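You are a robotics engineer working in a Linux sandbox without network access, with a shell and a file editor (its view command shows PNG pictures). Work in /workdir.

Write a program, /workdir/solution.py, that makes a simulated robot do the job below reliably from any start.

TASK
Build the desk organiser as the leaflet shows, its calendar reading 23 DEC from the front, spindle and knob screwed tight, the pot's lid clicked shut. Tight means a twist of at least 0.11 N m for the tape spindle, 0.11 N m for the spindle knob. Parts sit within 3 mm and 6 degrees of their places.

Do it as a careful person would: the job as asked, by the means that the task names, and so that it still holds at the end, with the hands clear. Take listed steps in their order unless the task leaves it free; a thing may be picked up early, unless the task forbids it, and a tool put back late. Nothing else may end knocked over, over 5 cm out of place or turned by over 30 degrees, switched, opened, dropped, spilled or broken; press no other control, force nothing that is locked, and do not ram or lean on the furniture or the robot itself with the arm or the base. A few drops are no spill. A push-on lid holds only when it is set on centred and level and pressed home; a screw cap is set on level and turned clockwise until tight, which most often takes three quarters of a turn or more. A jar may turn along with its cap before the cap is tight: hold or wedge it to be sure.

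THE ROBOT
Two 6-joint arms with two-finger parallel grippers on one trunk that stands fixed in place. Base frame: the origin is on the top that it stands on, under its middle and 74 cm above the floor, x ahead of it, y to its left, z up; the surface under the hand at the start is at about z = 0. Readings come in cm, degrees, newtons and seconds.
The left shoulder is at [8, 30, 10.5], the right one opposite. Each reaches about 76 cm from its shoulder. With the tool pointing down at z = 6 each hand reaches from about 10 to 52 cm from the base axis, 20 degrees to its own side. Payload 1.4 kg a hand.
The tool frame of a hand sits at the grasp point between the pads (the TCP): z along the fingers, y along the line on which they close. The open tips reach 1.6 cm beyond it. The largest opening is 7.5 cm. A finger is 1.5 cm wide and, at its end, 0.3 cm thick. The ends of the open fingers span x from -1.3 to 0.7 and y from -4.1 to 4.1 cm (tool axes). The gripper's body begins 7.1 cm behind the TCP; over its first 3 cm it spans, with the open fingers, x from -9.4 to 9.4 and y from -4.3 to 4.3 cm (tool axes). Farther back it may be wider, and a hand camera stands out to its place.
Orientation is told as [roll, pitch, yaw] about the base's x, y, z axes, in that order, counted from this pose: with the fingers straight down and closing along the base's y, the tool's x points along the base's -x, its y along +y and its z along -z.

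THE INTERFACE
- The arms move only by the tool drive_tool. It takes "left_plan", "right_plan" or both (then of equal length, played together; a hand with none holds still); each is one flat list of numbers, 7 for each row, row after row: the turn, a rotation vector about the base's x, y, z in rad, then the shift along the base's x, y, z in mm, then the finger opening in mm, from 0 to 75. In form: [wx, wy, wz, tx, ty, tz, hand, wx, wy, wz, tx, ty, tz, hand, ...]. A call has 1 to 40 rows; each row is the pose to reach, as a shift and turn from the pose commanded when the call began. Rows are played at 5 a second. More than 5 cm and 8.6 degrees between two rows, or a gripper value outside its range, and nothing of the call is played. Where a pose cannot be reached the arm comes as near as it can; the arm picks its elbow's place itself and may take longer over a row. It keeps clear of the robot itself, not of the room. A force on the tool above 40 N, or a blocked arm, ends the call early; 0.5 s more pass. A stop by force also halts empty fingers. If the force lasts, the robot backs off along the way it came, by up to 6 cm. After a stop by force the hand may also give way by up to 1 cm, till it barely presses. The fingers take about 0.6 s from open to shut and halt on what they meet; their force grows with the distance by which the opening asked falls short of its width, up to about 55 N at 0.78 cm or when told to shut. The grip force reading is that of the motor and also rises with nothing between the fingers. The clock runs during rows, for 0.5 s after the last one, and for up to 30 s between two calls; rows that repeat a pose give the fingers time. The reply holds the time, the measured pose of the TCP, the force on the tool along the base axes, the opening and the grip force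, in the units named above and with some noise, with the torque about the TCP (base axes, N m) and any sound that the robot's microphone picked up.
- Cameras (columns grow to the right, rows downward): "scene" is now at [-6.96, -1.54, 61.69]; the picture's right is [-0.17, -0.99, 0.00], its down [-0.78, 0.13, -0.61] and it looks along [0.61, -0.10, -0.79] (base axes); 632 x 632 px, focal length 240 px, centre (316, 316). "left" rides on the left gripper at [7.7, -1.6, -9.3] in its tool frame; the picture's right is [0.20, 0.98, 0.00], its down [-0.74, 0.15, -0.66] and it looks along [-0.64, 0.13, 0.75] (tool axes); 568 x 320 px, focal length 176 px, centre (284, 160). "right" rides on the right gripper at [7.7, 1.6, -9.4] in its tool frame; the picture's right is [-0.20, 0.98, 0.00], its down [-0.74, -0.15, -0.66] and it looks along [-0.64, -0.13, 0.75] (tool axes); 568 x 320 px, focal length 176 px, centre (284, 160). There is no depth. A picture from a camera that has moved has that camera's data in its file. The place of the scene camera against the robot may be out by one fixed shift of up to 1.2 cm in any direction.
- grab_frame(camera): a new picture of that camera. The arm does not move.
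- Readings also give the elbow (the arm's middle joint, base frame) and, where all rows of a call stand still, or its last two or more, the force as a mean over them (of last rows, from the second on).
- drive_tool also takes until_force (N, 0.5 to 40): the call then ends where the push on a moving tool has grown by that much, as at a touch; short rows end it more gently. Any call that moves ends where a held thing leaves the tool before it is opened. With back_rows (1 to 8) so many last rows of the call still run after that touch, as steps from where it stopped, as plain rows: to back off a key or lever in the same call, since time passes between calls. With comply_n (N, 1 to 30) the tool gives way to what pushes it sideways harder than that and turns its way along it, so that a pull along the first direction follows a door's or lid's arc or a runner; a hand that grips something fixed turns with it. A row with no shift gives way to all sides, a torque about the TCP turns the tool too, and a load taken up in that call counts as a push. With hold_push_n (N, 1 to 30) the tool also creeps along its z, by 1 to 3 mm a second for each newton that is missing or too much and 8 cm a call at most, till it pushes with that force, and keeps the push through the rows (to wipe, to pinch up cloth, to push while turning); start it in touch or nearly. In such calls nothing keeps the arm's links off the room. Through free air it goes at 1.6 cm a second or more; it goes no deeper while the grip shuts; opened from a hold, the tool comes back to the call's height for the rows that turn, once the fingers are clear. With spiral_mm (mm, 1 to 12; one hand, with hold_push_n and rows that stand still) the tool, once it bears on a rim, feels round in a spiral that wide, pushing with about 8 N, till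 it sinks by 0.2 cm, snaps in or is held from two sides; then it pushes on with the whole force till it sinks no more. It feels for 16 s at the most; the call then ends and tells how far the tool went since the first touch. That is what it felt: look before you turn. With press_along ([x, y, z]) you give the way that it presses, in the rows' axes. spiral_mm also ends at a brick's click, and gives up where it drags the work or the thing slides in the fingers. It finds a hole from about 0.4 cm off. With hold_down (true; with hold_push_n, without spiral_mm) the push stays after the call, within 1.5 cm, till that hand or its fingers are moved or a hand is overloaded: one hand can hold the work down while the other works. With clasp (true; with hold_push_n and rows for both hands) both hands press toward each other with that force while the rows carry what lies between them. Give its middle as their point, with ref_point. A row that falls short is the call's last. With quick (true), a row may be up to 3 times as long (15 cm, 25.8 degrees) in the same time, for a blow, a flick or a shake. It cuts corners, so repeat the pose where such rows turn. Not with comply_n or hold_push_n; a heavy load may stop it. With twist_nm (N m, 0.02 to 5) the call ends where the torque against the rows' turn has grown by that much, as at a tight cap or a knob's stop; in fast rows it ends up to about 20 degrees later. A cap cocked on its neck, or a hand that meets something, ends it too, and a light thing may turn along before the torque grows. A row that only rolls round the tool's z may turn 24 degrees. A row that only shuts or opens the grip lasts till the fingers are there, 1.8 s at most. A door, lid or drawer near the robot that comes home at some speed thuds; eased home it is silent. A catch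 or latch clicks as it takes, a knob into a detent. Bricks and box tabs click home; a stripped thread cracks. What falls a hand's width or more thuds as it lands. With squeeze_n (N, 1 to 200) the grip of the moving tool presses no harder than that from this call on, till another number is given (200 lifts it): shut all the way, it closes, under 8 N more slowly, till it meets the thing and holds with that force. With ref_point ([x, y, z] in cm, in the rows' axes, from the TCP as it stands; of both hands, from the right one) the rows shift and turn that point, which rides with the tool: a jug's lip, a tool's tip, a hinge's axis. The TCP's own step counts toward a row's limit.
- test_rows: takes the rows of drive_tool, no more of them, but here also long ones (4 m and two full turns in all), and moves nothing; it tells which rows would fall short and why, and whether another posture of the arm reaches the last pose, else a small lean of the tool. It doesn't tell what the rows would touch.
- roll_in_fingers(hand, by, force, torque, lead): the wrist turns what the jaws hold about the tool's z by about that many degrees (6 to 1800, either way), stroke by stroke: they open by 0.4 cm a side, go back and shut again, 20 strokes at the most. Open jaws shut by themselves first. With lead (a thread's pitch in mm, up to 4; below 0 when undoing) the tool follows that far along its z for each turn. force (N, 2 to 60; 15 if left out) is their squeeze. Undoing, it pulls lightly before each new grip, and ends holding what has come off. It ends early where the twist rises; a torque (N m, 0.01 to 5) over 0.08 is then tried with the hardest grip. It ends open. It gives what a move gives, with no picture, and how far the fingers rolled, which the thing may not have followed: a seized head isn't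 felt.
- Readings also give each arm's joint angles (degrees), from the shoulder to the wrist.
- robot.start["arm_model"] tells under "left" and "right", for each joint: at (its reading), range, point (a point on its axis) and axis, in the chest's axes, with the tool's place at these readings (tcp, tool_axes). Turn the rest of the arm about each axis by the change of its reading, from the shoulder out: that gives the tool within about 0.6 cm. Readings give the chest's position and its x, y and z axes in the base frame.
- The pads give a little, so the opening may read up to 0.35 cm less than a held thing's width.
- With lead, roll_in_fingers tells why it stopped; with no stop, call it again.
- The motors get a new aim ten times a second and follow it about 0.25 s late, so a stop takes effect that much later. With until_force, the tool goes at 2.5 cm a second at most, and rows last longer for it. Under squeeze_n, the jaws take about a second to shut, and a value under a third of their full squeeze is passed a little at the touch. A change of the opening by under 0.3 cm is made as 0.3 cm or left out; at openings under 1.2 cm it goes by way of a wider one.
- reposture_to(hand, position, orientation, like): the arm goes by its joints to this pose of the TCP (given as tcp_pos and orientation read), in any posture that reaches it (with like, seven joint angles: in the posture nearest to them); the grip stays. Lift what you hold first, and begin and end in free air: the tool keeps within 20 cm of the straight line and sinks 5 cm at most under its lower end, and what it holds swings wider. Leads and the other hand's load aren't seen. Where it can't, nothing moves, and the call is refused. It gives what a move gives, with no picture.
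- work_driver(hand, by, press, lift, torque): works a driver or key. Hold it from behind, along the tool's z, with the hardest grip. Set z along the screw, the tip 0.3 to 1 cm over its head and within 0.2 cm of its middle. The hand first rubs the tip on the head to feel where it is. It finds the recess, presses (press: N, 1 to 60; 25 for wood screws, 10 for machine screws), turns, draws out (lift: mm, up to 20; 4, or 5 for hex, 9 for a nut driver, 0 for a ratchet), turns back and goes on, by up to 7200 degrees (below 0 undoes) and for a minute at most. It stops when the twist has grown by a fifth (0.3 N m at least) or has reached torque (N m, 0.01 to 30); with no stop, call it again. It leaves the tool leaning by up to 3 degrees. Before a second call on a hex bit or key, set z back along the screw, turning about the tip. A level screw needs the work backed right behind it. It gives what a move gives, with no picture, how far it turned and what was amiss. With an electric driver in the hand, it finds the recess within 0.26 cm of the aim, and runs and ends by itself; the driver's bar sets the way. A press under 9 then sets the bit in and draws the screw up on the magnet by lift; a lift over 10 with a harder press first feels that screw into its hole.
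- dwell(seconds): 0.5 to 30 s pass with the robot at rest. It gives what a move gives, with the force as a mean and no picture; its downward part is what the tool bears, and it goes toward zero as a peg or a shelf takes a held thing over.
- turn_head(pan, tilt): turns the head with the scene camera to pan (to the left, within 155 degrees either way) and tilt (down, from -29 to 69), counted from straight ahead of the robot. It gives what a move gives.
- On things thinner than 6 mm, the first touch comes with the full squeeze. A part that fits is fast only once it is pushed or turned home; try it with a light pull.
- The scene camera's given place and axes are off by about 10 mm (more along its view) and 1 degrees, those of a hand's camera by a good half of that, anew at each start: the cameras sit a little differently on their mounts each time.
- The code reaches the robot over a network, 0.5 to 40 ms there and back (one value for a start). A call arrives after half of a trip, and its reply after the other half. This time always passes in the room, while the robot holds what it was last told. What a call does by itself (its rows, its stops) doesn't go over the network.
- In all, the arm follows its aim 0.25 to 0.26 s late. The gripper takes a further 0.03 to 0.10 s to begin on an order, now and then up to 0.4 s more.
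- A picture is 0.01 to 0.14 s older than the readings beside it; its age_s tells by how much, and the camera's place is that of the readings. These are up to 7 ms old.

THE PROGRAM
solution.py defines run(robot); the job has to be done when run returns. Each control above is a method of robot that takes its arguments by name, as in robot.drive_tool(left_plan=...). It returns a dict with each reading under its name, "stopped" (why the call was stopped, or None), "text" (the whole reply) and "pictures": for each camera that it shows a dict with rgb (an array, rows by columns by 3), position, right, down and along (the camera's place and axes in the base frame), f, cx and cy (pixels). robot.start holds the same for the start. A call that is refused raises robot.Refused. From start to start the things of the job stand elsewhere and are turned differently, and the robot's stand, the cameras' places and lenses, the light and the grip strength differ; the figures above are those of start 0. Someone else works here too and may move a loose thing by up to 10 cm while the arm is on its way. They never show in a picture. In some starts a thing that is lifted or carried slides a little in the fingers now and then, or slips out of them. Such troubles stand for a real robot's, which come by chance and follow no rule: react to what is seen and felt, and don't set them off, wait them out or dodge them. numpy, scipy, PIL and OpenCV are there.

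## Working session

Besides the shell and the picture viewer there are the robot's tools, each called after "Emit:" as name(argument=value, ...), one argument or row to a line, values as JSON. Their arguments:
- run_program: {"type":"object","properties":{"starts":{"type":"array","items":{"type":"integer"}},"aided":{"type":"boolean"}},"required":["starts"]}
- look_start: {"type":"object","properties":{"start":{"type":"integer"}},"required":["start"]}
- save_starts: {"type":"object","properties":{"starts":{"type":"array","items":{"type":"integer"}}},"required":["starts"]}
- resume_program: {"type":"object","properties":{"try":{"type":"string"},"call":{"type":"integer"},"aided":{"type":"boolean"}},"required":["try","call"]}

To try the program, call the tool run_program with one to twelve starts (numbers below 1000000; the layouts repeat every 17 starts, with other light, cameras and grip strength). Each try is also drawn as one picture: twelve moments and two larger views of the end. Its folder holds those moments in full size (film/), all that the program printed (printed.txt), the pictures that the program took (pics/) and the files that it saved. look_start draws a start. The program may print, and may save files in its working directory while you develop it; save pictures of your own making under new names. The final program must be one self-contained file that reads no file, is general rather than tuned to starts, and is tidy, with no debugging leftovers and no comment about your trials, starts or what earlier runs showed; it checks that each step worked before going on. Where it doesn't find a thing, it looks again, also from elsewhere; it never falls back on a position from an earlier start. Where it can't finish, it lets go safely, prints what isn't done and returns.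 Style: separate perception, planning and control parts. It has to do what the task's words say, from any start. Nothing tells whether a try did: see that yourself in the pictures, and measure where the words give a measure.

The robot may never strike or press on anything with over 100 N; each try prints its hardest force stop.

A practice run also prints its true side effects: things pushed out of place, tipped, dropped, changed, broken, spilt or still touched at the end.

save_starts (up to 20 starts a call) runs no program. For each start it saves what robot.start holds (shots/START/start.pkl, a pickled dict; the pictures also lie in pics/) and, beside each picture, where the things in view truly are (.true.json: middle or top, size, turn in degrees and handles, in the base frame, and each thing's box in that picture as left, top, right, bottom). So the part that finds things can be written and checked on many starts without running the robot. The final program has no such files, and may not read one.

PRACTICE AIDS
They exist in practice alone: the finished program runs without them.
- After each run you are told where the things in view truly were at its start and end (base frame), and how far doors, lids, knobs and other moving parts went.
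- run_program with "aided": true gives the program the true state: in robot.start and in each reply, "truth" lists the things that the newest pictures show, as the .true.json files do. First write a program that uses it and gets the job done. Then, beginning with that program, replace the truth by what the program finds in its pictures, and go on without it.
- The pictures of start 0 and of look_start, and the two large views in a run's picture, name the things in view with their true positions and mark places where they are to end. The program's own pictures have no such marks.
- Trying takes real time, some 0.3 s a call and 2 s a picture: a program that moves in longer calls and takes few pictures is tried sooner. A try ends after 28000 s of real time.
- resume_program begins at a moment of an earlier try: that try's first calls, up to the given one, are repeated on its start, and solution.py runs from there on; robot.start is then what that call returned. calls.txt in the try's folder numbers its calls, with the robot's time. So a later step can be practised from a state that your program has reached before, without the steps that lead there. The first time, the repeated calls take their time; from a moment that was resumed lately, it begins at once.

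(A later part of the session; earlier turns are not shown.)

Emit:
run_program(
  starts=[19,23,24,25,27,28,29,30,31,32,33,35],
)

```text
start 19: the program ran to its end; ended at 1136 s after 498 calls; force stops 0; side effects: none; picture: runs/016_start19/film.png
truly, at the start (base frame, cm): organiser base middle [29.1, -16.0, 1.5], turned -92.0 degrees; letter divider middle [34.3, 31.9, 2.9], turned -94.0 degrees; letter divider middle [23.1, 32.7, 3.7], turned -94.0 degrees; letter divider middle [39.9, 31.5, 4.4], turned -94.0 degrees; letter divider middle [28.7, 32.3, 5.2], turned -94.0 degrees; pencil cup middle [42.6, -48.9, 5.3], turned -136.0 degrees; pencil cup middle [25.1, -55.4, 4.6], turned -170.0 degrees; pencil cup middle [42.3, -37.3, 3.8], turned 160.0 degrees; date cube middle [48.6, 34.5, 1.8], turned 27.0 degrees; date cube middle [30.0, 19.2, 3.4], turned -4.0 degrees; month bar middle [22.5, 19.8, 3.1], turned -94.0 degrees; clip pot middle [31.5, -39.2, 2.4], turned 90.0 degrees; tape roll middle [22.3, -66.0, 0.8], turned -159.0 degrees; tape roll middle [23.7, -40.5, 1.6], turned 90.0 degrees; tape roll middle [23.7, -48.5, 1.6], turned 90.0 degrees; clip pot lid middle [31.5, -45.4, 2.1], turned 90.0 degrees
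truly, at the end (base frame, cm): organiser base middle [28.9, -16.5, 1.5], turned -92.0 degrees; letter divider middle [24.5, -5.9, 3.3], turned 88.0 degrees; letter divider middle [27.7, -6.0, 4.1], turned 88.0 degrees; letter divider middle [30.9, -6.1, 4.8], turned 88.0 degrees; letter divider middle [34.0, -6.2, 5.6], turned 88.0 degrees; pencil cup middle [32.8, -15.1, 5.9], turned 71.0 degrees; pencil cup middle [32.5, -21.3, 5.2], turned 167.0 degrees; pencil cup middle [32.3, -27.5, 4.4], turned 179.0 degrees; date cube middle [27.2, -13.6, 3.3], turned -92.0 degrees; date cube middle [27.1, -17.7, 3.3], turned -92.0 degrees; month bar middle [23.5, -15.5, 2.2], turned -92.0 degrees; clip pot middle [25.1, -23.0, 3.0], turned -152.0 degrees; tape roll middle [24.7, -29.0, 2.8], turned -112.0 degrees; tape roll middle [24.7, -29.0, 4.3], turned 138.0 degrees; tape roll middle [24.7, -29.0, 5.8], turned 48.0 degrees; clip pot lid middle [25.1, -23.0, 5.3], turned -161.0 degrees
calls 498 t 1136 rubs 0; The organiser is built.

start 23: the program ran to its end; ended at 862 s after 364 calls; force stops 0; side effects: none; picture: runs/016_start23/film.png
truly, at the start (base frame, cm): organiser base middle [29.8, -17.6, 1.5], turned -86.0 degrees; letter divider middle [33.6, 32.2, 2.9], turned -90.0 degrees; letter divider middle [22.4, 32.2, 3.7], turned -90.0 degrees; letter divider middle [39.2, 32.3, 4.4], turned -90.0 degrees; letter divider middle [28.0, 32.2, 5.2], turned -90.0 degrees; pencil cup middle [25.9, -64.6, 4.5], turned -34.0 degrees; pencil cup middle [44.8, -59.7, 4.2], turned -138.0 degrees; pencil cup middle [42.8, -34.3, 3.5], turned -71.0 degrees; date cube middle [49.3, 21.6, 1.8], turned -63.0 degrees; date cube middle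 [30.4, 19.2, 3.4], turned 0.0 degrees; month bar middle [22.9, 19.2, 3.1], turned -90.0 degrees; clip pot middle [31.5, -39.2, 2.4], turned 90.0 degrees; tape roll middle [23.9, -48.5, 1.6], turned 57.0 degrees; tape roll middle [40.8, -47.8, 1.6], turned 42.0 degrees; clip pot lid middle [31.5, -45.4, 2.1], turned 90.0 degrees; tape spindle middle [31.5, -51.6, 3.8], turned 90.0 degrees
truly, at the end (base frame, cm): organiser base middle [29.5, -18.1, 1.5], turned -88.0 degrees; letter divider middle [24.3, -7.8, 3.3], turned 92.0 degrees; letter divider middle [27.5, -7.7, 4.1], turned 92.0 degrees; letter divider middle [30.8, -7.6, 4.8], turned 92.0 degrees; letter divider middle [33.9, -7.5, 5.6], turned 92.0 degrees; pencil cup middle [25.9, -64.6, 4.5], turned -34.0 degrees; pencil cup middle [44.8, -59.7, 4.2], turned -138.0 degrees; pencil cup middle [42.8, -34.3, 3.5], turned -71.0 degrees; date cube middle [27.6, -15.4, 3.3], turned -88.0 degrees; date cube middle [27.7, -19.4, 3.3], turned -88.0 degrees; month bar middle [22.9, 19.2, 3.1], turned -90.0 degrees; clip pot middle [31.5, -39.2, 2.4], turned 90.0 degrees; tape roll middle [26.3, -30.9, 2.8], turned 99.0 degrees; tape roll middle [26.4, -30.8, 4.3], turned -25.0 degrees; tape roll middle [26.4, -30.8, 5.8], turned 103.0 degrees; clip pot lid middle [31.5, -45.4, 2.1], turned 90.0 degrees
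calls 364 t 862 rubs 3; ay to take month bar to its plac; 364 there is no way to take month bar to its plac; 364 there is no way to take month bar to its plac; 364 there is no way to take month bar to its plac; 364 there is no way to take month bar to its plac; 364 there is no way to take month bar to its plac; 364 there is no way to take month bar to its plac; 364 there is no way to take month bar to its plac; 364 there is no way to take month bar to its plac; 364 there is no way to take month bar to its plac; DEVSTOP

start 24: the program ran to its end; ended at 157 s after 58 calls; force stops 0; side effects: og post is still touched; picture: runs/016_start24/film.png
truly, at the start (base frame, cm): organiser base middle [26.2, -15.9, 1.5], turned -96.0 degrees; letter divider middle [29.3, 32.0, 2.9], turned -90.0 degrees; letter divider middle [18.1, 32.0, 3.7], turned -90.0 degrees; letter divider middle [34.9, 32.0, 4.4], turned -90.0 degrees; letter divider middle [23.7, 32.0, 5.2], turned -90.0 degrees; pencil cup middle [32.4, -48.0, 5.3], turned 90.0 degrees; pencil cup middle [32.5, -40.0, 3.8], turned 90.0 degrees; date cube middle [42.6, 25.0, 1.8], turned 57.0 degrees; date cube middle [26.0, 19.0, 3.4], turned 0.0 degrees; month bar middle [18.5, 19.0, 3.1], turned -90.0 degrees; clip pot middle [24.7, -38.7, 2.4], turned 90.0 degrees; tape roll middle [19.1, -65.7, 0.8], turned -166.0 degrees; tape roll middle [29.1, -65.8, 0.8], turned 123.0 degrees; tape roll middle [16.0, -46.6, 1.6], turned -177.0 degrees; clip pot lid middle [24.6, -44.9, 2.1], turned 90.0 degrees; tape spindle middle [24.6, -51.1, 3.8], turned 90.0 degrees
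truly, at the end (base frame, cm): organiser base middle [26.0, -16.3, 1.5], turned -97.0 degrees; letter divider middle [29.3, 32.0, 2.9], turned -90.0 degrees; letter divider middle [18.1, 32.0, 3.7], turned -90.0 degrees; letter divider middle [34.9, 32.0, 4.4], turned -90.0 degrees; letter divider middle [23.7, 32.0, 5.2], turned -90.0 degrees; pencil cup middle [32.4, -48.0, 5.3], turned 90.0 degrees; pencil cup middle [17.0, -38.3, 4.6], turned -50.0 degrees; pencil cup middle [32.5, -40.0, 3.8], turned 90.0 degrees; date cube middle [42.6, 25.0, 1.8], turned 57.0 degrees; date cube middle [26.0, 19.0, 3.4], turned 0.0 degrees; month bar middle [18.5, 19.0, 3.1], turned -90.0 degrees; clip pot middle [24.7, -38.7, 2.4], turned 90.0 degrees; tape roll middle [29.1, -65.8, 0.8], turned 123.0 degrees; tape roll middle [16.0, -46.6, 1.6], turned -177.0 degrees; clip pot lid middle [24.6, -44.9, 2.1], turned 90.0 degrees; tape spindle middle [20.9, -28.4, 5.2], turned 111.0 degrees
calls 56 t 157 rubs 0; Stopped: row 2 steps farther than a row can; nothing moved.; Stopped: row 1 steps farther than a row can; nothing moved.; Not done: spindle, pink roll, green roll, blue roll, knob, teal divider, orange divider, yellow divider, white

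start 25: the program ran to its end; ended at 1040 s after 446 calls; force stops 0; side effects: none; picture: runs/016_start25/film.png
truly, at the start (base frame, cm): organiser base middle [28.5, -16.2, 1.5], turned -92.0 degrees; letter divider middle [32.5, 33.0, 2.9], turned -88.0 degrees; letter divider middle [21.3, 32.6, 3.7], turned -88.0 degrees; letter divider middle [38.1, 33.1, 4.4], turned -88.0 degrees; letter divider middle [26.9, 32.8, 5.2], turned -88.0 degrees; pencil cup middle [39.9, -65.5, 4.5], turned 77.0 degrees; pencil cup middle [44.8, -55.5, 4.2], turned -169.0 degrees; pencil cup middle [41.9, -42.6, 3.8], turned -155.0 degrees; date cube middle [40.6, 15.3, 3.4], turned 74.0 degrees; date cube middle [29.6, 19.9, 3.4], turned 2.0 degrees; month bar middle [22.1, 19.6, 3.1], turned -88.0 degrees; clip pot middle [31.5, -39.2, 2.4], turned 90.0 degrees; tape roll middle [22.6, -65.5, 0.8], turned 136.0 degrees; tape roll middle [25.2, -56.5, 1.6], turned 155.0 degrees; tape roll middle [21.3, -47.3, 1.6], turned 176.0 degrees; clip pot lid middle [31.5, -45.4, 2.1], turned 90.0 degrees
truly, at the end (base frame, cm): organiser base middle [27.3, -17.7, 1.5], turned -98.0 degrees; letter divider middle [24.0, -6.6, 3.3], turned 82.0 degrees; letter divider middle [27.2, -7.0, 4.1], turned 82.0 degrees; letter divider middle [30.3, -7.5, 4.8], turned 82.0 degrees; letter divider middle [33.5, -7.9, 5.6], turned 82.0 degrees; pencil cup middle [31.3, -16.7, 5.9], turned -73.0 degrees; pencil cup middle [30.5, -22.9, 5.2], turned -99.0 degrees; pencil cup middle [29.6, -28.9, 4.4], turned -124.0 degrees; date cube middle [26.0, -14.7, 3.3], turned -98.0 degrees; date cube middle [25.4, -18.7, 3.3], turned -98.0 degrees; month bar middle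 [22.0, -16.1, 2.2], turned -98.0 degrees; clip pot middle [22.9, -23.7, 3.0], turned -130.0 degrees; tape roll middle [22.0, -29.6, 2.8], turned -153.0 degrees; tape roll middle [22.0, -29.6, 4.3], turned 126.0 degrees; tape roll middle [22.1, -29.6, 5.8], turned -163.0 degrees; clip pot lid middle [22.9, -23.7, 5.3], turned 150.0 degrees
calls 446 t 1040 rubs 0; The organiser is built.

start 27: the program ran to its end; ended at 211 s after 87 calls; force stops 0; side effects: og post is still touched; picture: runs/016_start27/film.png
truly, at the start (base frame, cm): organiser base middle [28.5, -18.0, 1.5], turned -90.0 degrees; letter divider middle [32.8, 32.0, 2.9], turned -91.0 degrees; letter divider middle [21.6, 32.2, 3.7], turned -91.0 degrees; letter divider middle [38.4, 31.9, 4.4], turned -91.0 degrees; letter divider middle [27.2, 32.1, 5.2], turned -91.0 degrees; pencil cup middle [39.6, -46.8, 5.3], turned -74.0 degrees; pencil cup middle [45.6, -57.8, 4.1], turned 78.0 degrees; pencil cup middle [44.1, -39.0, 3.6], turned 146.0 degrees; date cube middle [39.6, -9.2, 1.8], turned -112.0 degrees; date cube middle [29.2, 19.1, 3.4], turned -1.0 degrees; month bar middle [21.7, 19.2, 3.1], turned -91.0 degrees; clip pot middle [31.5, -39.2, 2.4], turned 90.0 degrees; tape roll middle [45.0, -65.6, 0.8], turned -147.0 degrees; tape roll middle [23.7, -40.5, 1.6], turned 90.0 degrees; tape roll middle [24.7, -57.8, 1.6], turned 17.0 degrees; clip pot lid middle [31.5, -45.4, 2.1], turned 90.0 degrees
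truly, at the end (base frame, cm): organiser base middle [28.5, -18.0, 1.5], turned -90.0 degrees; letter divider middle [32.8, 32.0, 2.9], turned -91.0 degrees; letter divider middle [21.6, 32.2, 3.7], turned -91.0 degrees; letter divider middle [38.4, 31.9, 4.4], turned -91.0 degrees; letter divider middle [27.2, 32.1, 5.2], turned -91.0 degrees; pencil cup middle [39.6, -46.8, 5.3], turned -74.0 degrees; pencil cup middle [44.1, -39.0, 3.6], turned 146.0 degrees; date cube middle [39.6, -9.2, 1.8], turned -112.0 degrees; date cube middle [29.2, 19.1, 3.4], turned -1.0 degrees; month bar middle [21.7, 19.2, 3.1], turned -91.0 degrees; clip pot middle [31.5, -39.2, 2.4], turned 90.0 degrees; tape roll middle [23.7, -40.5, 1.6], turned 90.0 degrees; clip pot lid middle [31.5, -45.4, 2.1], turned 90.0 degrees; tape spindle middle [31.1, -8.7, 5.0], turned 91.0 degrees; yellow t-shirt middle [22.8, 52.9, 3.2], its own corners (two of the hem, then the upper outer ends) [[14.9, 52.5, 0.1], [22.1, 53.3, 0.1], [27.7, 43.1, 0.1], [17.3, 60.6, 0.1]], the middle of its top edge [31.2, 50.7, 0.5], 21% lying open; organiser leaflet middle [55.0, -11.7, 13.3], turned -88.0 degrees
calls 85 t 210 rubs 0; 55 something has moved; 64 something has moved; Stopped: row 2 steps farther than a row can; nothing moved.; Stopped: row 2 steps farther than a row can; nothing moved.; Not done: spindle, pink roll, green roll, blue roll, knob, teal divider, orange divider, yellow divider, white

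start 28: the program ran to its end; ended at 1099 s after 472 calls; force stops 0; side effects: none; picture: runs/016_start28/film.png
truly, at the start (base frame, cm): organiser base middle [29.3, -17.6, 1.5], turned -95.0 degrees; letter divider middle [34.3, 32.9, 2.9], turned -90.0 degrees; letter divider middle [23.1, 32.8, 3.7], turned -90.0 degrees; letter divider middle [39.9, 32.9, 4.4], turned -90.0 degrees; letter divider middle [28.7, 32.9, 5.2], turned -90.0 degrees; pencil cup middle [31.9, -65.6, 4.5], turned -12.0 degrees; pencil cup middle [40.7, -66.1, 3.8], turned 72.0 degrees; pencil cup middle [39.3, -40.5, 3.8], turned 90.0 degrees; date cube middle [16.9, 15.5, 1.8], turned 8.0 degrees; date cube middle [31.1, 19.9, 3.4], turned 0.0 degrees; month bar middle [23.6, 19.8, 3.1], turned -90.0 degrees; clip pot middle [31.5, -39.2, 2.4], turned 90.0 degrees; tape roll middle [24.1, -61.9, 1.3], turned 136.0 degrees; tape roll middle [38.7, -47.3, 1.6], turned -64.0 degrees; tape roll middle [23.7, -48.5, 1.6], turned 90.0 degrees; clip pot lid middle [31.5, -45.4, 2.1], turned 90.0 degrees
truly, at the end (base frame, cm): organiser base middle [28.8, -18.3, 1.5], turned -97.0 degrees; letter divider middle [25.4, -7.2, 3.3], turned 83.0 degrees; letter divider middle [28.6, -7.6, 4.1], turned 83.0 degrees; letter divider middle [31.8, -8.1, 4.8], turned 83.0 degrees; letter divider middle [34.9, -8.5, 5.6], turned 83.0 degrees; pencil cup middle [32.8, -17.2, 5.9], turned 73.0 degrees; pencil cup middle [32.0, -23.4, 5.2], turned 136.0 degrees; pencil cup middle [31.3, -29.5, 4.4], turned 104.0 degrees; date cube middle [27.4, -15.3, 3.3], turned -97.0 degrees; date cube middle [26.9, -19.2, 3.3], turned -97.0 degrees; month bar middle [23.5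, -16.7, 2.2], turned -97.0 degrees; clip pot middle [24.4, -24.4, 3.0], turned -75.0 degrees; tape roll middle [23.7, -30.2, 2.8], turned 149.0 degrees; tape roll middle [23.7, -30.3, 4.3], turned 121.0 degrees; tape roll middle [23.8, -30.3, 5.8], turned -156.0 degrees; clip pot lid middle [24.4, -24.4, 5.3], turned 134.0 degrees
calls 472 t 1099 rubs 4; The organiser is built.

start 29: the program ran to its end; ended at 1161 s after 500 calls; force stops 0; side effects: none; picture: runs/016_start29/film.png
truly, at the start (base frame, cm): organiser base middle [29.2, -16.5, 1.5], turned -90.0 degrees; letter divider middle [34.7, 31.7, 2.9], turned -95.0 degrees; letter divider middle [23.6, 32.7, 3.7], turned -95.0 degrees; letter divider middle [40.3, 31.1, 4.4], turned -95.0 degrees; letter divider middle [29.2, 32.2, 5.2], turned -95.0 degrees; pencil cup middle [39.3, -48.5, 5.3], turned 90.0 degrees; pencil cup middle [42.9, -65.8, 3.8], turned 152.0 degrees; pencil cup middle [45.2, -40.7, 3.4], turned 117.0 degrees; date cube middle [15.4, 6.5, 1.8], turned -177.0 degrees; date cube middle [30.3, 19.0, 3.4], turned -5.0 degrees; month bar middle [22.8, 19.7, 3.1], turned -95.0 degrees; clip pot middle [31.5, -39.2, 2.4], turned 90.0 degrees; tape roll middle [21.0, -62.2, 1.3], turned -76.0 degrees; tape roll middle [23.0, -38.0, 1.6], turned 67.0 degrees; tape roll middle [23.7, -48.5, 1.6], turned 90.0 degrees; clip pot lid middle [31.5, -45.4, 2.1], turned 90.0 degrees
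truly, at the end (base frame, cm): organiser base middle [28.7, -17.3, 1.5], turned -91.0 degrees; letter divider middle [24.1, -6.8, 3.3], turned 89.0 degrees; letter divider middle [27.3, -6.9, 4.1], turned 88.0 degrees; letter divider middle [30.5, -6.9, 4.8], turned 89.0 degrees; letter divider middle [33.7, -7.0, 5.6], turned 89.0 degrees; pencil cup middle [32.5, -15.9, 5.9], turned -61.0 degrees; pencil cup middle [32.3, -22.2, 5.2], turned -97.0 degrees; pencil cup middle [32.2, -28.3, 4.4], turned -154.0 degrees; date cube middle [27.0, -14.5, 3.3], turned -91.0 degrees; date cube middle [26.8, -18.5, 3.3], turned -92.0 degrees; month bar middle [23.2, -16.5, 2.2], turned -91.0 degrees; clip pot middle [25.0, -23.8, 3.0], turned 109.0 degrees; tape roll middle [24.8, -29.8, 2.8], turned 1.0 degrees; tape roll middle [24.8, -29.8, 4.3], turned 75.0 degrees; tape roll middle [24.8, -29.9, 5.8], turned 127.0 degrees; clip pot lid middle [25.0, -23.8, 5.3], turned 59.0 degrees
calls 500 t 1160 rubs 5; 86 something has moved; The organiser is built.

start 30: the program ran to its end; ended at 1079 s after 477 calls; force stops 0; side effects: none; picture: runs/016_start30/film.png
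truly, at the start (base frame, cm): organiser base middle [29.1, -17.6, 1.5], turned -89.0 degrees; letter divider middle [32.7, 32.2, 2.9], turned -89.0 degrees; letter divider middle [21.5, 32.1, 3.7], turned -89.0 degrees; letter divider middle [38.3, 32.2, 4.4], turned -89.0 degrees; letter divider middle [27.1, 32.1, 5.2], turned -89.0 degrees; pencil cup middle [39.3, -48.5, 5.3], turned 90.0 degrees; pencil cup middle [44.0, -64.7, 3.8], turned 62.0 degrees; pencil cup middle [35.1, -65.7, 3.0], turned 148.0 degrees; date cube middle [46.7, 33.7, 1.8], turned 35.0 degrees; date cube middle [29.5, 19.2, 3.4], turned 1.0 degrees; month bar middle [22.0, 19.1, 3.1], turned -89.0 degrees; clip pot middle [31.5, -39.2, 2.4], turned 90.0 degrees; tape roll middle [26.4, -66.5, 0.8], turned 11.0 degrees; tape roll middle [23.7, -40.5, 1.6], turned 90.0 degrees; tape roll middle [37.8, -41.8, 1.6], turned 74.0 degrees; clip pot lid middle [31.5, -45.4, 2.1], turned 90.0 degrees
truly, at the end (base frame, cm): organiser base middle [28.7, -18.1, 1.5], turned -91.0 degrees; letter divider middle [24.2, -7.5, 3.3], turned -92.0 degrees; letter divider middle [27.4, -7.6, 4.1], turned 89.0 degrees; letter divider middle [30.6, -7.7, 4.8], turned 88.0 degrees; letter divider middle [33.8, -7.7, 5.6], turned 88.0 degrees; pencil cup middle [32.6, -16.7, 5.9], turned 149.0 degrees; pencil cup middle [32.4, -22.9, 5.2], turned 132.0 degrees; pencil cup middle [32.2, -29.0, 4.4], turned -143.0 degrees; date cube middle [27.0, -15.3, 3.3], turned -91.0 degrees; date cube middle [26.9, -19.2, 3.3], turned -92.0 degrees; month bar middle [23.3, -17.2, 2.2], turned -91.0 degrees; clip pot middle [24.9, -24.6, 3.0], turned -99.0 degrees; tape roll middle [24.7, -30.6, 2.8], turned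 160.0 degrees; tape roll middle [24.7, -30.6, 4.3], turned 150.0 degrees; tape roll middle [24.7, -30.7, 5.8], turned 52.0 degrees; clip pot lid middle [24.9, -24.6, 5.3], turned -101.0 degrees
calls 477 t 1079 rubs 0; 408 something has moved; The organiser is built.

start 31: the program ran to its end; ended at 1439 s after 633 calls; force stops 0; side effects: none; picture: runs/016_start31/film.png
truly, at the start (base frame, cm): organiser base middle [30.5, -17.4, 1.5], turned -90.0 degrees; letter divider middle [34.3, 32.0, 2.9], turned -90.0 degrees; letter divider middle [23.1, 32.0, 3.7], turned -90.0 degrees; letter divider middle [39.9, 32.0, 4.4], turned -90.0 degrees; letter divider middle [28.7, 32.0, 5.2], turned -90.0 degrees; pencil cup middle [39.3, -48.5, 5.3], turned 90.0 degrees; pencil cup middle [40.3, -63.1, 4.2], turned 158.0 degrees; pencil cup middle [42.4, -36.8, 3.8], turned -95.0 degrees; date cube middle [16.0, 15.1, 1.8], turned 35.0 degrees; date cube middle [31.0, 19.0, 3.4], turned 0.0 degrees; month bar middle [23.5, 19.0, 3.1], turned -90.0 degrees; clip pot middle [31.5, -39.2, 2.4], turned 90.0 degrees; tape roll middle [22.6, -66.3, 0.8], turned -32.0 degrees; tape roll middle [24.3, -38.8, 1.6], turned -53.0 degrees; tape roll middle [20.7, -50.1, 1.6], turned 61.0 degrees; clip pot lid middle [31.5, -45.4, 2.1], turned 90.0 degrees
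truly, at the end (base frame, cm): organiser base middle [29.7, -18.0, 1.5], turned -93.0 degrees; letter divider middle [25.4, -7.2, 3.3], turned 87.0 degrees; letter divider middle [28.7, -7.5, 4.1], turned 87.0 degrees; letter divider middle [31.8, -7.6, 4.8], turned 87.0 degrees; letter divider middle [35.0, -7.8, 5.6], turned 87.0 degrees; pencil cup middle [33.6, -16.8, 5.9], turned 145.0 degrees; pencil cup middle [33.3, -23.0, 5.2], turned -68.0 degrees; pencil cup middle [33.0, -29.2, 4.4], turned 100.0 degrees; date cube middle [28.1, -15.2, 3.3], turned -93.0 degrees; date cube middle [27.9, -19.1, 3.3], turned -93.0 degrees; month bar middle [24.3, -17.0, 2.2], turned -93.0 degrees; clip pot middle [25.8, -24.4, 3.0], turned 76.0 degrees; tape roll middle [25.5, -30.5, 2.8], turned 64.0 degrees; tape roll middle [25.4, -30.4, 4.3], turned -58.0 degrees; tape roll middle [25.5, -30.5, 5.8], turned 146.0 degrees; clip pot lid middle [25.8, -24.4, 5.3], turned -105.0 degrees
calls 633 t 1438 rubs 7; 222 something has moved; 401 orange divider has slid in fingers; The organiser is built.

start 32: the program ran to its end; ended at 1078 s after 486 calls; force stops 0; side effects: none; picture: runs/016_start32/film.png
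truly, at the start (base frame, cm): organiser base middle [28.6, -15.9, 1.5], turned -90.0 degrees; letter divider middle [34.3, 31.9, 2.9], turned -92.0 degrees; letter divider middle [23.1, 32.3, 3.7], turned -92.0 degrees; letter divider middle [39.9, 31.7, 4.4], turned -92.0 degrees; letter divider middle [28.7, 32.1, 5.2], turned -92.0 degrees; pencil cup middle [42.8, -43.6, 5.3], turned -114.0 degrees; pencil cup middle [42.4, -65.9, 3.8], turned -9.0 degrees; pencil cup middle [23.5, -64.3, 3.0], turned -92.0 degrees; date cube middle [38.3, 21.7, 3.4], turned -2.0 degrees; date cube middle [30.6, 19.0, 3.4], turned -2.0 degrees; month bar middle [23.1, 19.3, 3.1], turned -92.0 degrees; clip pot middle [31.2, -38.3, 2.4], turned 94.0 degrees; tape roll middle [23.3, -54.4, 1.6], turned -154.0 degrees; tape roll middle [21.2, -37.9, 1.6], turned 68.0 degrees; tape roll middle [20.3, -46.2, 1.6], turned -158.0 degrees; clip pot lid middle [31.6, -44.5, 2.1], turned 94.0 degrees
truly, at the end (base frame, cm): organiser base middle [28.7, -16.5, 1.5], turned -90.0 degrees; letter divider middle [24.0, -6.0, 3.3], turned 90.0 degrees; letter divider middle [27.2, -6.0, 4.1], turned 90.0 degrees; letter divider middle [30.4, -6.0, 4.8], turned 90.0 degrees; letter divider middle [33.6, -6.1, 5.6], turned 90.0 degrees; pencil cup middle [32.5, -15.0, 5.9], turned 105.0 degrees; pencil cup middle [32.6, -21.2, 5.2], turned 64.0 degrees; pencil cup middle [32.5, -27.4, 4.4], turned 169.0 degrees; date cube middle [27.0, -13.7, 3.3], turned -90.0 degrees; date cube middle [26.9, -17.7, 3.3], turned -90.0 degrees; month bar middle [23.3, -15.7, 2.2], turned -90.0 degrees; clip pot middle [25.2, -23.1, 3.0], turned 114.0 degrees; tape roll middle [25.0, -29.0, 2.8], turned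 -154.0 degrees; tape roll middle [25.1, -29.0, 4.3], turned 119.0 degrees; tape roll middle [25.1, -29.0, 5.8], turned -18.0 degrees; clip pot lid middle [25.2, -23.1, 5.3], turned 165.0 degrees
calls 486 t 1078 rubs 3; 243 orange divider has slid in fingers; The organiser is built.

start 33: the program ran to its end; ended at 1065 s after 467 calls; force stops 0; side effects: none; picture: runs/016_start33/film.png
truly, at the start (base frame, cm): organiser base middle [30.8, -15.4, 1.5], turned -94.0 degrees; letter divider middle [34.3, 32.0, 2.9], turned -90.0 degrees; letter divider middle [23.1, 32.0, 3.7], turned -90.0 degrees; letter divider middle [39.9, 32.0, 4.4], turned -90.0 degrees; letter divider middle [28.7, 32.0, 5.2], turned -90.0 degrees; pencil cup middle [40.7, -57.7, 5.3], turned -130.0 degrees; pencil cup middle [29.8, -66.0, 3.8], turned 105.0 degrees; pencil cup middle [45.4, -48.1, 3.4], turned 32.0 degrees; date cube middle [37.7, 24.1, 3.4], turned 6.0 degrees; date cube middle [31.0, 19.0, 3.4], turned 0.0 degrees; month bar middle [23.5, 19.0, 3.1], turned -90.0 degrees; clip pot middle [30.8, -38.7, 2.4], turned 92.0 degrees; tape roll middle [23.7, -56.3, 1.6], turned 92.0 degrees; tape roll middle [23.0, -40.4, 1.6], turned 92.0 degrees; tape roll middle [20.3, -47.3, 1.6], turned -122.0 degrees; clip pot lid middle [31.0, -44.9, 2.1], turned 92.0 degrees
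truly, at the end (base frame, cm): organiser base middle [30.3, -15.9, 1.5], turned -95.0 degrees; letter divider middle [26.5, -5.0, 3.3], turned -95.0 degrees; letter divider middle [29.7, -5.2, 4.1], turned 85.0 degrees; letter divider middle [32.9, -5.6, 4.8], turned 85.0 degrees; letter divider middle [36.1, -5.9, 5.6], turned 85.0 degrees; pencil cup middle [34.2, -14.8, 5.9], turned -74.0 degrees; pencil cup middle [33.6, -21.0, 5.2], turned -19.0 degrees; pencil cup middle [33.1, -27.2, 4.4], turned 106.0 degrees; date cube middle [28.7, -12.9, 3.3], turned -95.0 degrees; date cube middle [28.4, -17.0, 3.3], turned -95.0 degrees; month bar middle [24.9, -14.6, 2.2], turned -95.0 degrees; clip pot middle [26.1, -22.1, 3.0], turned 98.0 degrees; tape roll middle [25.6, -28.0, 2.8], turned -142.0 degrees; tape roll middle [25.5, -28.1, 4.3], turned 88.0 degrees; tape roll middle [25.6, -28.1, 5.8], turned -34.0 degrees; clip pot lid middle [26.1, -22.1, 5.3], turned 138.0 degrees
calls 467 t 1065 rubs 2; The organiser is built.

start 35: the program ran to its end; ended at 1194 s after 533 calls; force stops 0; side effects: none; picture: runs/016_start35/film.png
truly, at the start (base frame, cm): organiser base middle [27.5, -17.0, 1.5], turned -90.0 degrees; letter divider middle [34.3, 32.0, 2.9], turned -90.0 degrees; letter divider middle [23.1, 32.0, 3.7], turned -90.0 degrees; letter divider middle [39.9, 32.0, 4.4], turned -90.0 degrees; letter divider middle [28.7, 32.0, 5.2], turned -90.0 degrees; pencil cup middle [49.7, -57.4, 2.4], turned 86.0 degrees; pencil cup middle [21.2, -59.7, 4.6], turned 95.0 degrees; pencil cup middle [39.3, -34.9, 3.6], turned -65.0 degrees; date cube middle [43.1, 8.7, 1.8], turned 159.0 degrees; date cube middle [31.0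, 19.0, 3.4], turned 0.0 degrees; month bar middle [23.5, 19.0, 3.1], turned -90.0 degrees; clip pot middle [31.5, -39.2, 2.4], turned 90.0 degrees; tape roll middle [43.4, -64.8, 0.8], turned 67.0 degrees; tape roll middle [23.7, -40.5, 1.6], turned 90.0 degrees; tape roll middle [40.1, -48.4, 1.6], turned 90.0 degrees; clip pot lid middle [31.5, -45.4, 2.1], turned 90.0 degrees
truly, at the end (base frame, cm): organiser base middle [26.8, -17.8, 1.5], turned -92.0 degrees; letter divider middle [22.3, -7.1, 3.3], turned -92.0 degrees; letter divider middle [25.5, -7.3, 4.1], turned 88.0 degrees; letter divider middle [28.8, -7.4, 4.8], turned 88.0 degrees; letter divider middle [31.9, -7.5, 5.6], turned 88.0 degrees; pencil cup middle [49.7, -57.4, 2.4], turned 86.0 degrees; pencil cup middle [21.2, -59.7, 4.6], turned 95.0 degrees; pencil cup middle [39.3, -34.9, 3.6], turned -65.0 degrees; date cube middle [25.1, -14.9, 3.3], turned -92.0 degrees; date cube middle [24.9, -19.0, 3.3], turned -93.0 degrees; month bar middle [21.3, -16.8, 2.2], turned -92.0 degrees; clip pot middle [23.0, -24.3, 3.0], turned -91.0 degrees; tape roll middle [22.7, -30.2, 2.8], turned 154.0 degrees; tape roll middle [22.7, -30.3, 4.3], turned 139.0 degrees; tape roll middle [22.7, -30.4, 5.8], turned 28.0 degrees; clip pot lid middle [23.0, -24.3, 5.3], turned 158.0 degrees
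calls 533 t 1193 rubs 0; 412 teal cup was not made out; 416 teal cup was not made out; 426 teal cup was not made out; 430 teal cup was not made out; 438 teal cup was not made out; 468 teal cup was not made out; 472 teal cup was not made out; 478 teal cup was not made out; 486 teal cup was not made out; 490 teal cup was not made out; 528 teal cup was not made out; 532 teal cup was not made out; Stopped: the teal cup could not be fitted: the teal cup was not made out.; Not done: teal cup, orange cup, yellow cup.
```

```bash
cd /workdir && ls runs/016_start24 | head -50 && cat src/60_arm.py && tail -30 runs/016_start24/log.txt && tail -30 runs/016_start27/log.txt
```

```text
calls.txt
film
film.png
log.pkl
log.txt
o0007.jpg
o0009.jpg
o0011.jpg
o0013.jpg
o0015.jpg
o0017.jpg
o0019.jpg
o0021.jpg
o0028.jpg
o0030.jpg
o0035.jpg
o0038.jpg
o0042.jpg
o0046.jpg
o0050.jpg
o0054.jpg
p0003.png
p0006.png
p0007.png
p0009.png
p0011.png
p0013.png
p0015.png
p0017.png
p0019.png
p0021.png
p0028.png
p0030.png
p0035.png
p0038.png
p0042.png
p0046.png
p0050.png
p0054.png
pics
pre0003.pkl
pre0006.pkl
pre0007.pkl
pre0009.pkl
pre0011.pkl
pre0013.pkl
pre0015.pkl
pre0017.pkl
pre0019.pkl
pre0021.pkl
# ---------------------------------------------------------------------------
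# Control: moving one arm
# ---------------------------------------------------------------------------


class Setback(Exception):
    """A step did not go as planned."""


class Arm:
    """Brings a hand's true pose where it is wanted. Each command leads by as much as its joint trails."""

    TRAIL = Hand.FRICTION + Hand.BACKLASH

    def __init__(self, robot, world, side):
        self.robot, self.world, self.side = robot, world, side
        self.hand = world.hands[side]
        self.chain = self.hand.chain
        self.command, self.opening = self.hand.joints, self.hand.opening
        self.snapped = False

    def drive(self, rows, **options):
        """Plays rows of joint commands in one call. Tells whether nothing stopped the arm."""
        origin, tools = self.chain.forward(self.command), self.chain.forward(np.array(rows))
        turns = Rotation.from_matrix(tools[:, :3, :3] @ origin[:3, :3].T).as_rotvec()
        plan = np.c_[turns, 10 * (tools[:, :3, 3] - origin[:3, 3]), np.full(len(tools), 10 * min(self.opening, WIDEST))]
        reply = self.robot.drive_tool(**{f"{self.side}_plan": plan.ravel().tolist()}, **options)
        self.world.read(reply, self.side, rows)
        self.command = self.hand.reading if reply["stopped"] else rows[-1]
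        self.snapped |= any(sound in str(reply.get("heard")) for sound in ("snap", "click"))
        part = self.world.load_of(self.hand)
        if part and self.opening == 0 and self.hand.opening < part.held_width - 0.35:
            part.dropped()
            raise Setback(f"the {part.name} slipped out")
        return not reply["stopped"]

    def play(self, path, speeds, pace=7 * DEG, pause=False, **options):
        """Follows some postures, at speeds in cm a row and turning by pace a row at most;
        with pause the fingers move first."""
        tools = self.chain.forward(path)
        steps = np.diff(path, axis=0)
        lengths = np.maximum(np.linalg.norm(np.diff(tools[:, :3, 3], axis=0), axis=1),
                             0.6 * np.linalg.norm(steps * LEVERS, axis=1))
        turns = Rotation.from_matrix(tools[1:, :3, :3] @ tools[:-1, :3, :3].swapaxes(1, 2)).magnitude()
        gone = lengths.cumsum() - lengths / 2
        speeds = np.minimum(speeds, 0.3 + 0.6 * np.minimum(gone, lengths.sum() - gone))
        times = np.r_[0, (np.maximum(lengths / speeds, turns / pace) + 1e-6).cumsum()]
        ticks = np.linspace(0, times[-1], math.ceil(times[-1]) + 1)
        postures = np.transpose([np.interp(ticks, times, column) for column in path.T])
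        rows, lead, last = [self.command] * int(pause), self.lead(), self.hand.joints
        for joints in postures[1:]:
            moving = abs(joints - last) > 0.04 * DEG
            lead, last = np.where(moving, self.TRAIL * np.sign(joints - last), lead), np.where(moving, joints, last)
            rows.append(joints + lead)
        rows.append(rows[-1])
        return all(self.drive(chunk, **options) for chunk in np.array_split(rows, math.ceil(len(rows) / 40)))

    def lead(self):
        """The share of the command's lead over the readings that friction accounts for."""
        return np.clip(self.command - self.hand.joints, -1.2 * self.TRAIL, 1.2 * self.TRAIL)

    def relax(self):
        """In free air the command cannot be far from the readings."""
        self.command = self.hand.joints + self.lead()

    def ease(self):
        """Takes a hard push off whatever the tool bears on."""
        for _ in range(2):
            lag = difference(self.chain.forward(self.hand.joints), self.chain.forward(self.command))
            if norm(lag[:3]) > 0.45 or norm(lag[3:]) > 2.5 * DEG:
                self.drive(np.linspace(self.command, self.hand.joints, 4)[1:])

    def glide(self, goal, speed=1.5, leeway=0.5 * DEG, **options):
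        """Moves the tool along a straight line, as far as the joints' ranges let it."""
        step = difference(self.hand.pose, goal)
        shares = np.linspace(0, 1, 3 + int(2 * norm(step[:3]) + 20 * norm(step[3:])))
        path = self.hand.joints_for(np.array([nudged(self.hand.pose, share * step) for share in shares]))
        if self.chain.margin(path[1:]).min() < -leeway:
            raise Setback("a place is out of reach")
        path = np.clip(path, self.chain.LOW, self.chain.HIGH)
        path[0] = self.hand.joints
        return self.play(path, speed, **options)

    def move(self, goal, speed=1.5):
        """A straight move through free air."""
        if not self.glide(goal, speed):
            raise Setback("the arm was stopped")
        self.relax()

    def settle(self, goal, tolerance, point=(0, 0, 0), height_weight=1.0):
        """Corrects the tool's pose until a point in its axes is in place."""
        for _ in range(3):
            miss = apply(goal, point) - apply(self.hand.pose, point)
            trace("settle", miss, difference(self.hand.pose, goal)[3:] / DEG)
            if norm(miss * [1, 1, height_weight]) < tolerance and norm(difference(self.hand.pose, goal)[3:]) < tolerance / 7:
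                break
            self.move(goal)

    def travel(self, joints, opening=None):
        """Goes to a posture, round everything that is known; empty fingers first take a new opening."""
        space, load = Space(self.world, self.side), self.world.load_of(self.hand)
        change = opening is not None and abs(opening - self.hand.opening) > 0.3
        if change:
            roomy = space.room_to_open(opening)
            if norm(roomy - self.hand.joints) > DEG:
                self.travel(roomy)
            self.opening = opening
        body = loaded_body(self.hand.opening, load, load.local) if load else gripper_body(self.opening)
        route = space.route(self.hand.joints, joints, body)
        if route is None:
            raise Setback("there is no free way")
        if not self.play(route[0], np.clip(route[1][1:], 0.8, 3.0 if load else 3.5), pause=change):
            raise Setback("the arm was stopped")
        self.relax()

    def park(self):
        self.travel(self.hand.joints_for(PARKED[self.side]), None if self.world.load_of(self.hand) else WIDEST)

    def withdraw(self, part, opening):
        """Opens the fingers and takes them up and away from a part."""
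        tool, self.opening = self.hand.pose, min(opening, WIDEST)
        goal = shifted(tool, way_out_length(part, part.pose, tool) * way_out(tool))
        if not any(self.glide(goal, 1.0, math.pi, pause=True) for _ in range(2)):
            raise Setback("the arm was stopped")
        self.relax()

    def grip(self, squeeze):
        self.opening = 0
        self.drive([self.command], squeeze_n=squeeze)

    def rub(self, goal, sweep, drift):
        """Swings the tool to and fro about a pose, while it drifts to one side and the other."""
        swings = np.sin(np.arange(41) * math.pi / 4)
        drifts = np.interp(np.arange(41), (0, 6, 14, 36, 40), (0, 0, 1, -1, 0))
        self.play(self.hand.joints_for(shifted(goal, swings[:, None] * sweep + drifts[:, None] * drift)), 0.25)

    def press(self, goal, depth, newtons):
        """Aims below a pose, which makes the soft arm bear down, up to a force."""
        self.drive(self.hand.joints_for(shifted(goal, -np.linspace(0.3, depth, 14)[:, None] * Z)), until_force=newtons)
        self.ease()
  lead [0. 0. 0.]
  look 30 right orange cube:illegible
  held True True [-0.02 -0.06  0.09 -0.17  0.31 -0.  ] [-0.09  0.07  1.51]
  settle [-0.1  -0.09 -0.11] [0.11 0.4  0.24]
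  settle [ 0.05 -0.05  0.02] [ 0.09 -0.23 -0.2 ]
  settle [-0.08 -0.01  0.01] [0.11 0.18 0.26]
  probe 0.8 [0.05 0.02 0.66]
  look 35 right orange cube:illegible
  held True True [-0.02 -0.06  0.1  -0.24  0.47 -0.  ] [ 0.03 -0.03  0.68]
  down True [ 0.03 -0.03  0.68]
  turned 135.16 True 110.28
  look 38 right orange cube:illegible
  stroke True [ 0.01 -0.01  0.63] [ 26.95 -16.71   0.01] -96.9
  turned 234.59 True 108.85
  look 42 right orange cube:illegible
  stroke True [ 0.02 -0.01  0.56] [ 26.92 -16.81   0.01] -96.94
  turned 234.51 True 107.95
  look 46 right orange cube:illegible
  stroke True [ 0.02 -0.01  0.49] [ 26.87 -16.81   0.01] -97.06
  turned 234.14 True 106.9
  look 50 right orange cube:illegible
  stroke True [ 0.02 -0.02  0.43] [ 26.82 -16.84   0.01] -97.37
  turned 234.18 True 104.56
  look 54 right orange cube:illegible
  stroke True [ 0.02 -0.02  0.36] [ 26.67 -17.     0.01] -97.8
  turned 110.2 True -6.38
Stopped: row 2 steps farther than a row can; nothing moved.
Stopped: row 1 steps farther than a row can; nothing moved.
Not done: spindle, pink roll, green roll, blue roll, knob, teal divider, orange divider, yellow divider, white divider, teal cube, orange cube, month bar, pot, lid, teal cup, orange cup, yellow cup.
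calls 56 cpu 9.51537523 {'drive_tool': 187, 'grab_frame': 17}
  held True False [-0.01  0.01  0.07  0.03 -0.17 -0.  ] [0.05 0.12 2.89]
  look 64 right orange divider:missing, yellow cup:illegible
  held True False [-0.01  0.02  0.07  0.06 -0.17  0.  ] [0.02 0.12 2.9 ]
  SETBACK something has moved
  view orange divider [35.  33.   2.5] left
  look 68 left yellow cup:illegible
MOVE call 68 cpu 23 spindle right [  6.  -55.9  16.9] lean8 yaw-90 -> [29.3 -5.4  5.7] lean0 yaw150 seat
  merits [0.76]
  look 72 right yellow cup:illegible
  held True False [-0.01  0.02  0.07  0.06 -0.14  0.  ] [0.03 0.18 2.78]
  look 73 right yellow cup:illegible
  held True False [-0.01  0.02  0.08  0.01 -0.13 -0.  ] [0.02 0.18 2.78]
  lead [0. 0. 0.]
  look 75 right yellow cup:illegible
  held True False [-0.01  0.02  0.08 -0.05 -0.11 -0.  ] [-0.02  0.09  1.25]
  settle [0.1  0.02 0.15] [ 0.25  0.36 -0.1 ]
  settle [-0.06 -0.14 -0.1 ] [0.06 0.13 0.11]
  settle [-0.04 -0.06  0.07] [0.05 0.04 0.01]
  probe 0.8 [-0.05 -0.04  0.43]
  look 80 right orange divider:missing, yellow cup:illegible
  held True False [-0.01  0.02  0.08  0.   -0.1  -0.  ] [-0.14  0.01  0.4 ]
  down True [-0.14  0.01  0.39]
  turned 215.02 True 109.31
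  look 83 right base:missing, spindle:missing, orange divider:missing, yellow cup:illegible
  stroke False [-0.    0.    0.34] [ 24. -17.   0.] 42.0
  turned 4.15 True -116.87
Stopped: row 2 steps farther than a row can; nothing moved.
Stopped: row 2 steps farther than a row can; nothing moved.
Not done: spindle, pink roll, green roll, blue roll, knob, teal divider, orange divider, yellow divider, white divider, teal cube, orange cube, month bar, pot, lid, teal cup, orange cup, yellow cup.
calls 85 cpu 25.865484017 {'drive_tool': 241, 'grab_frame': 32}
```

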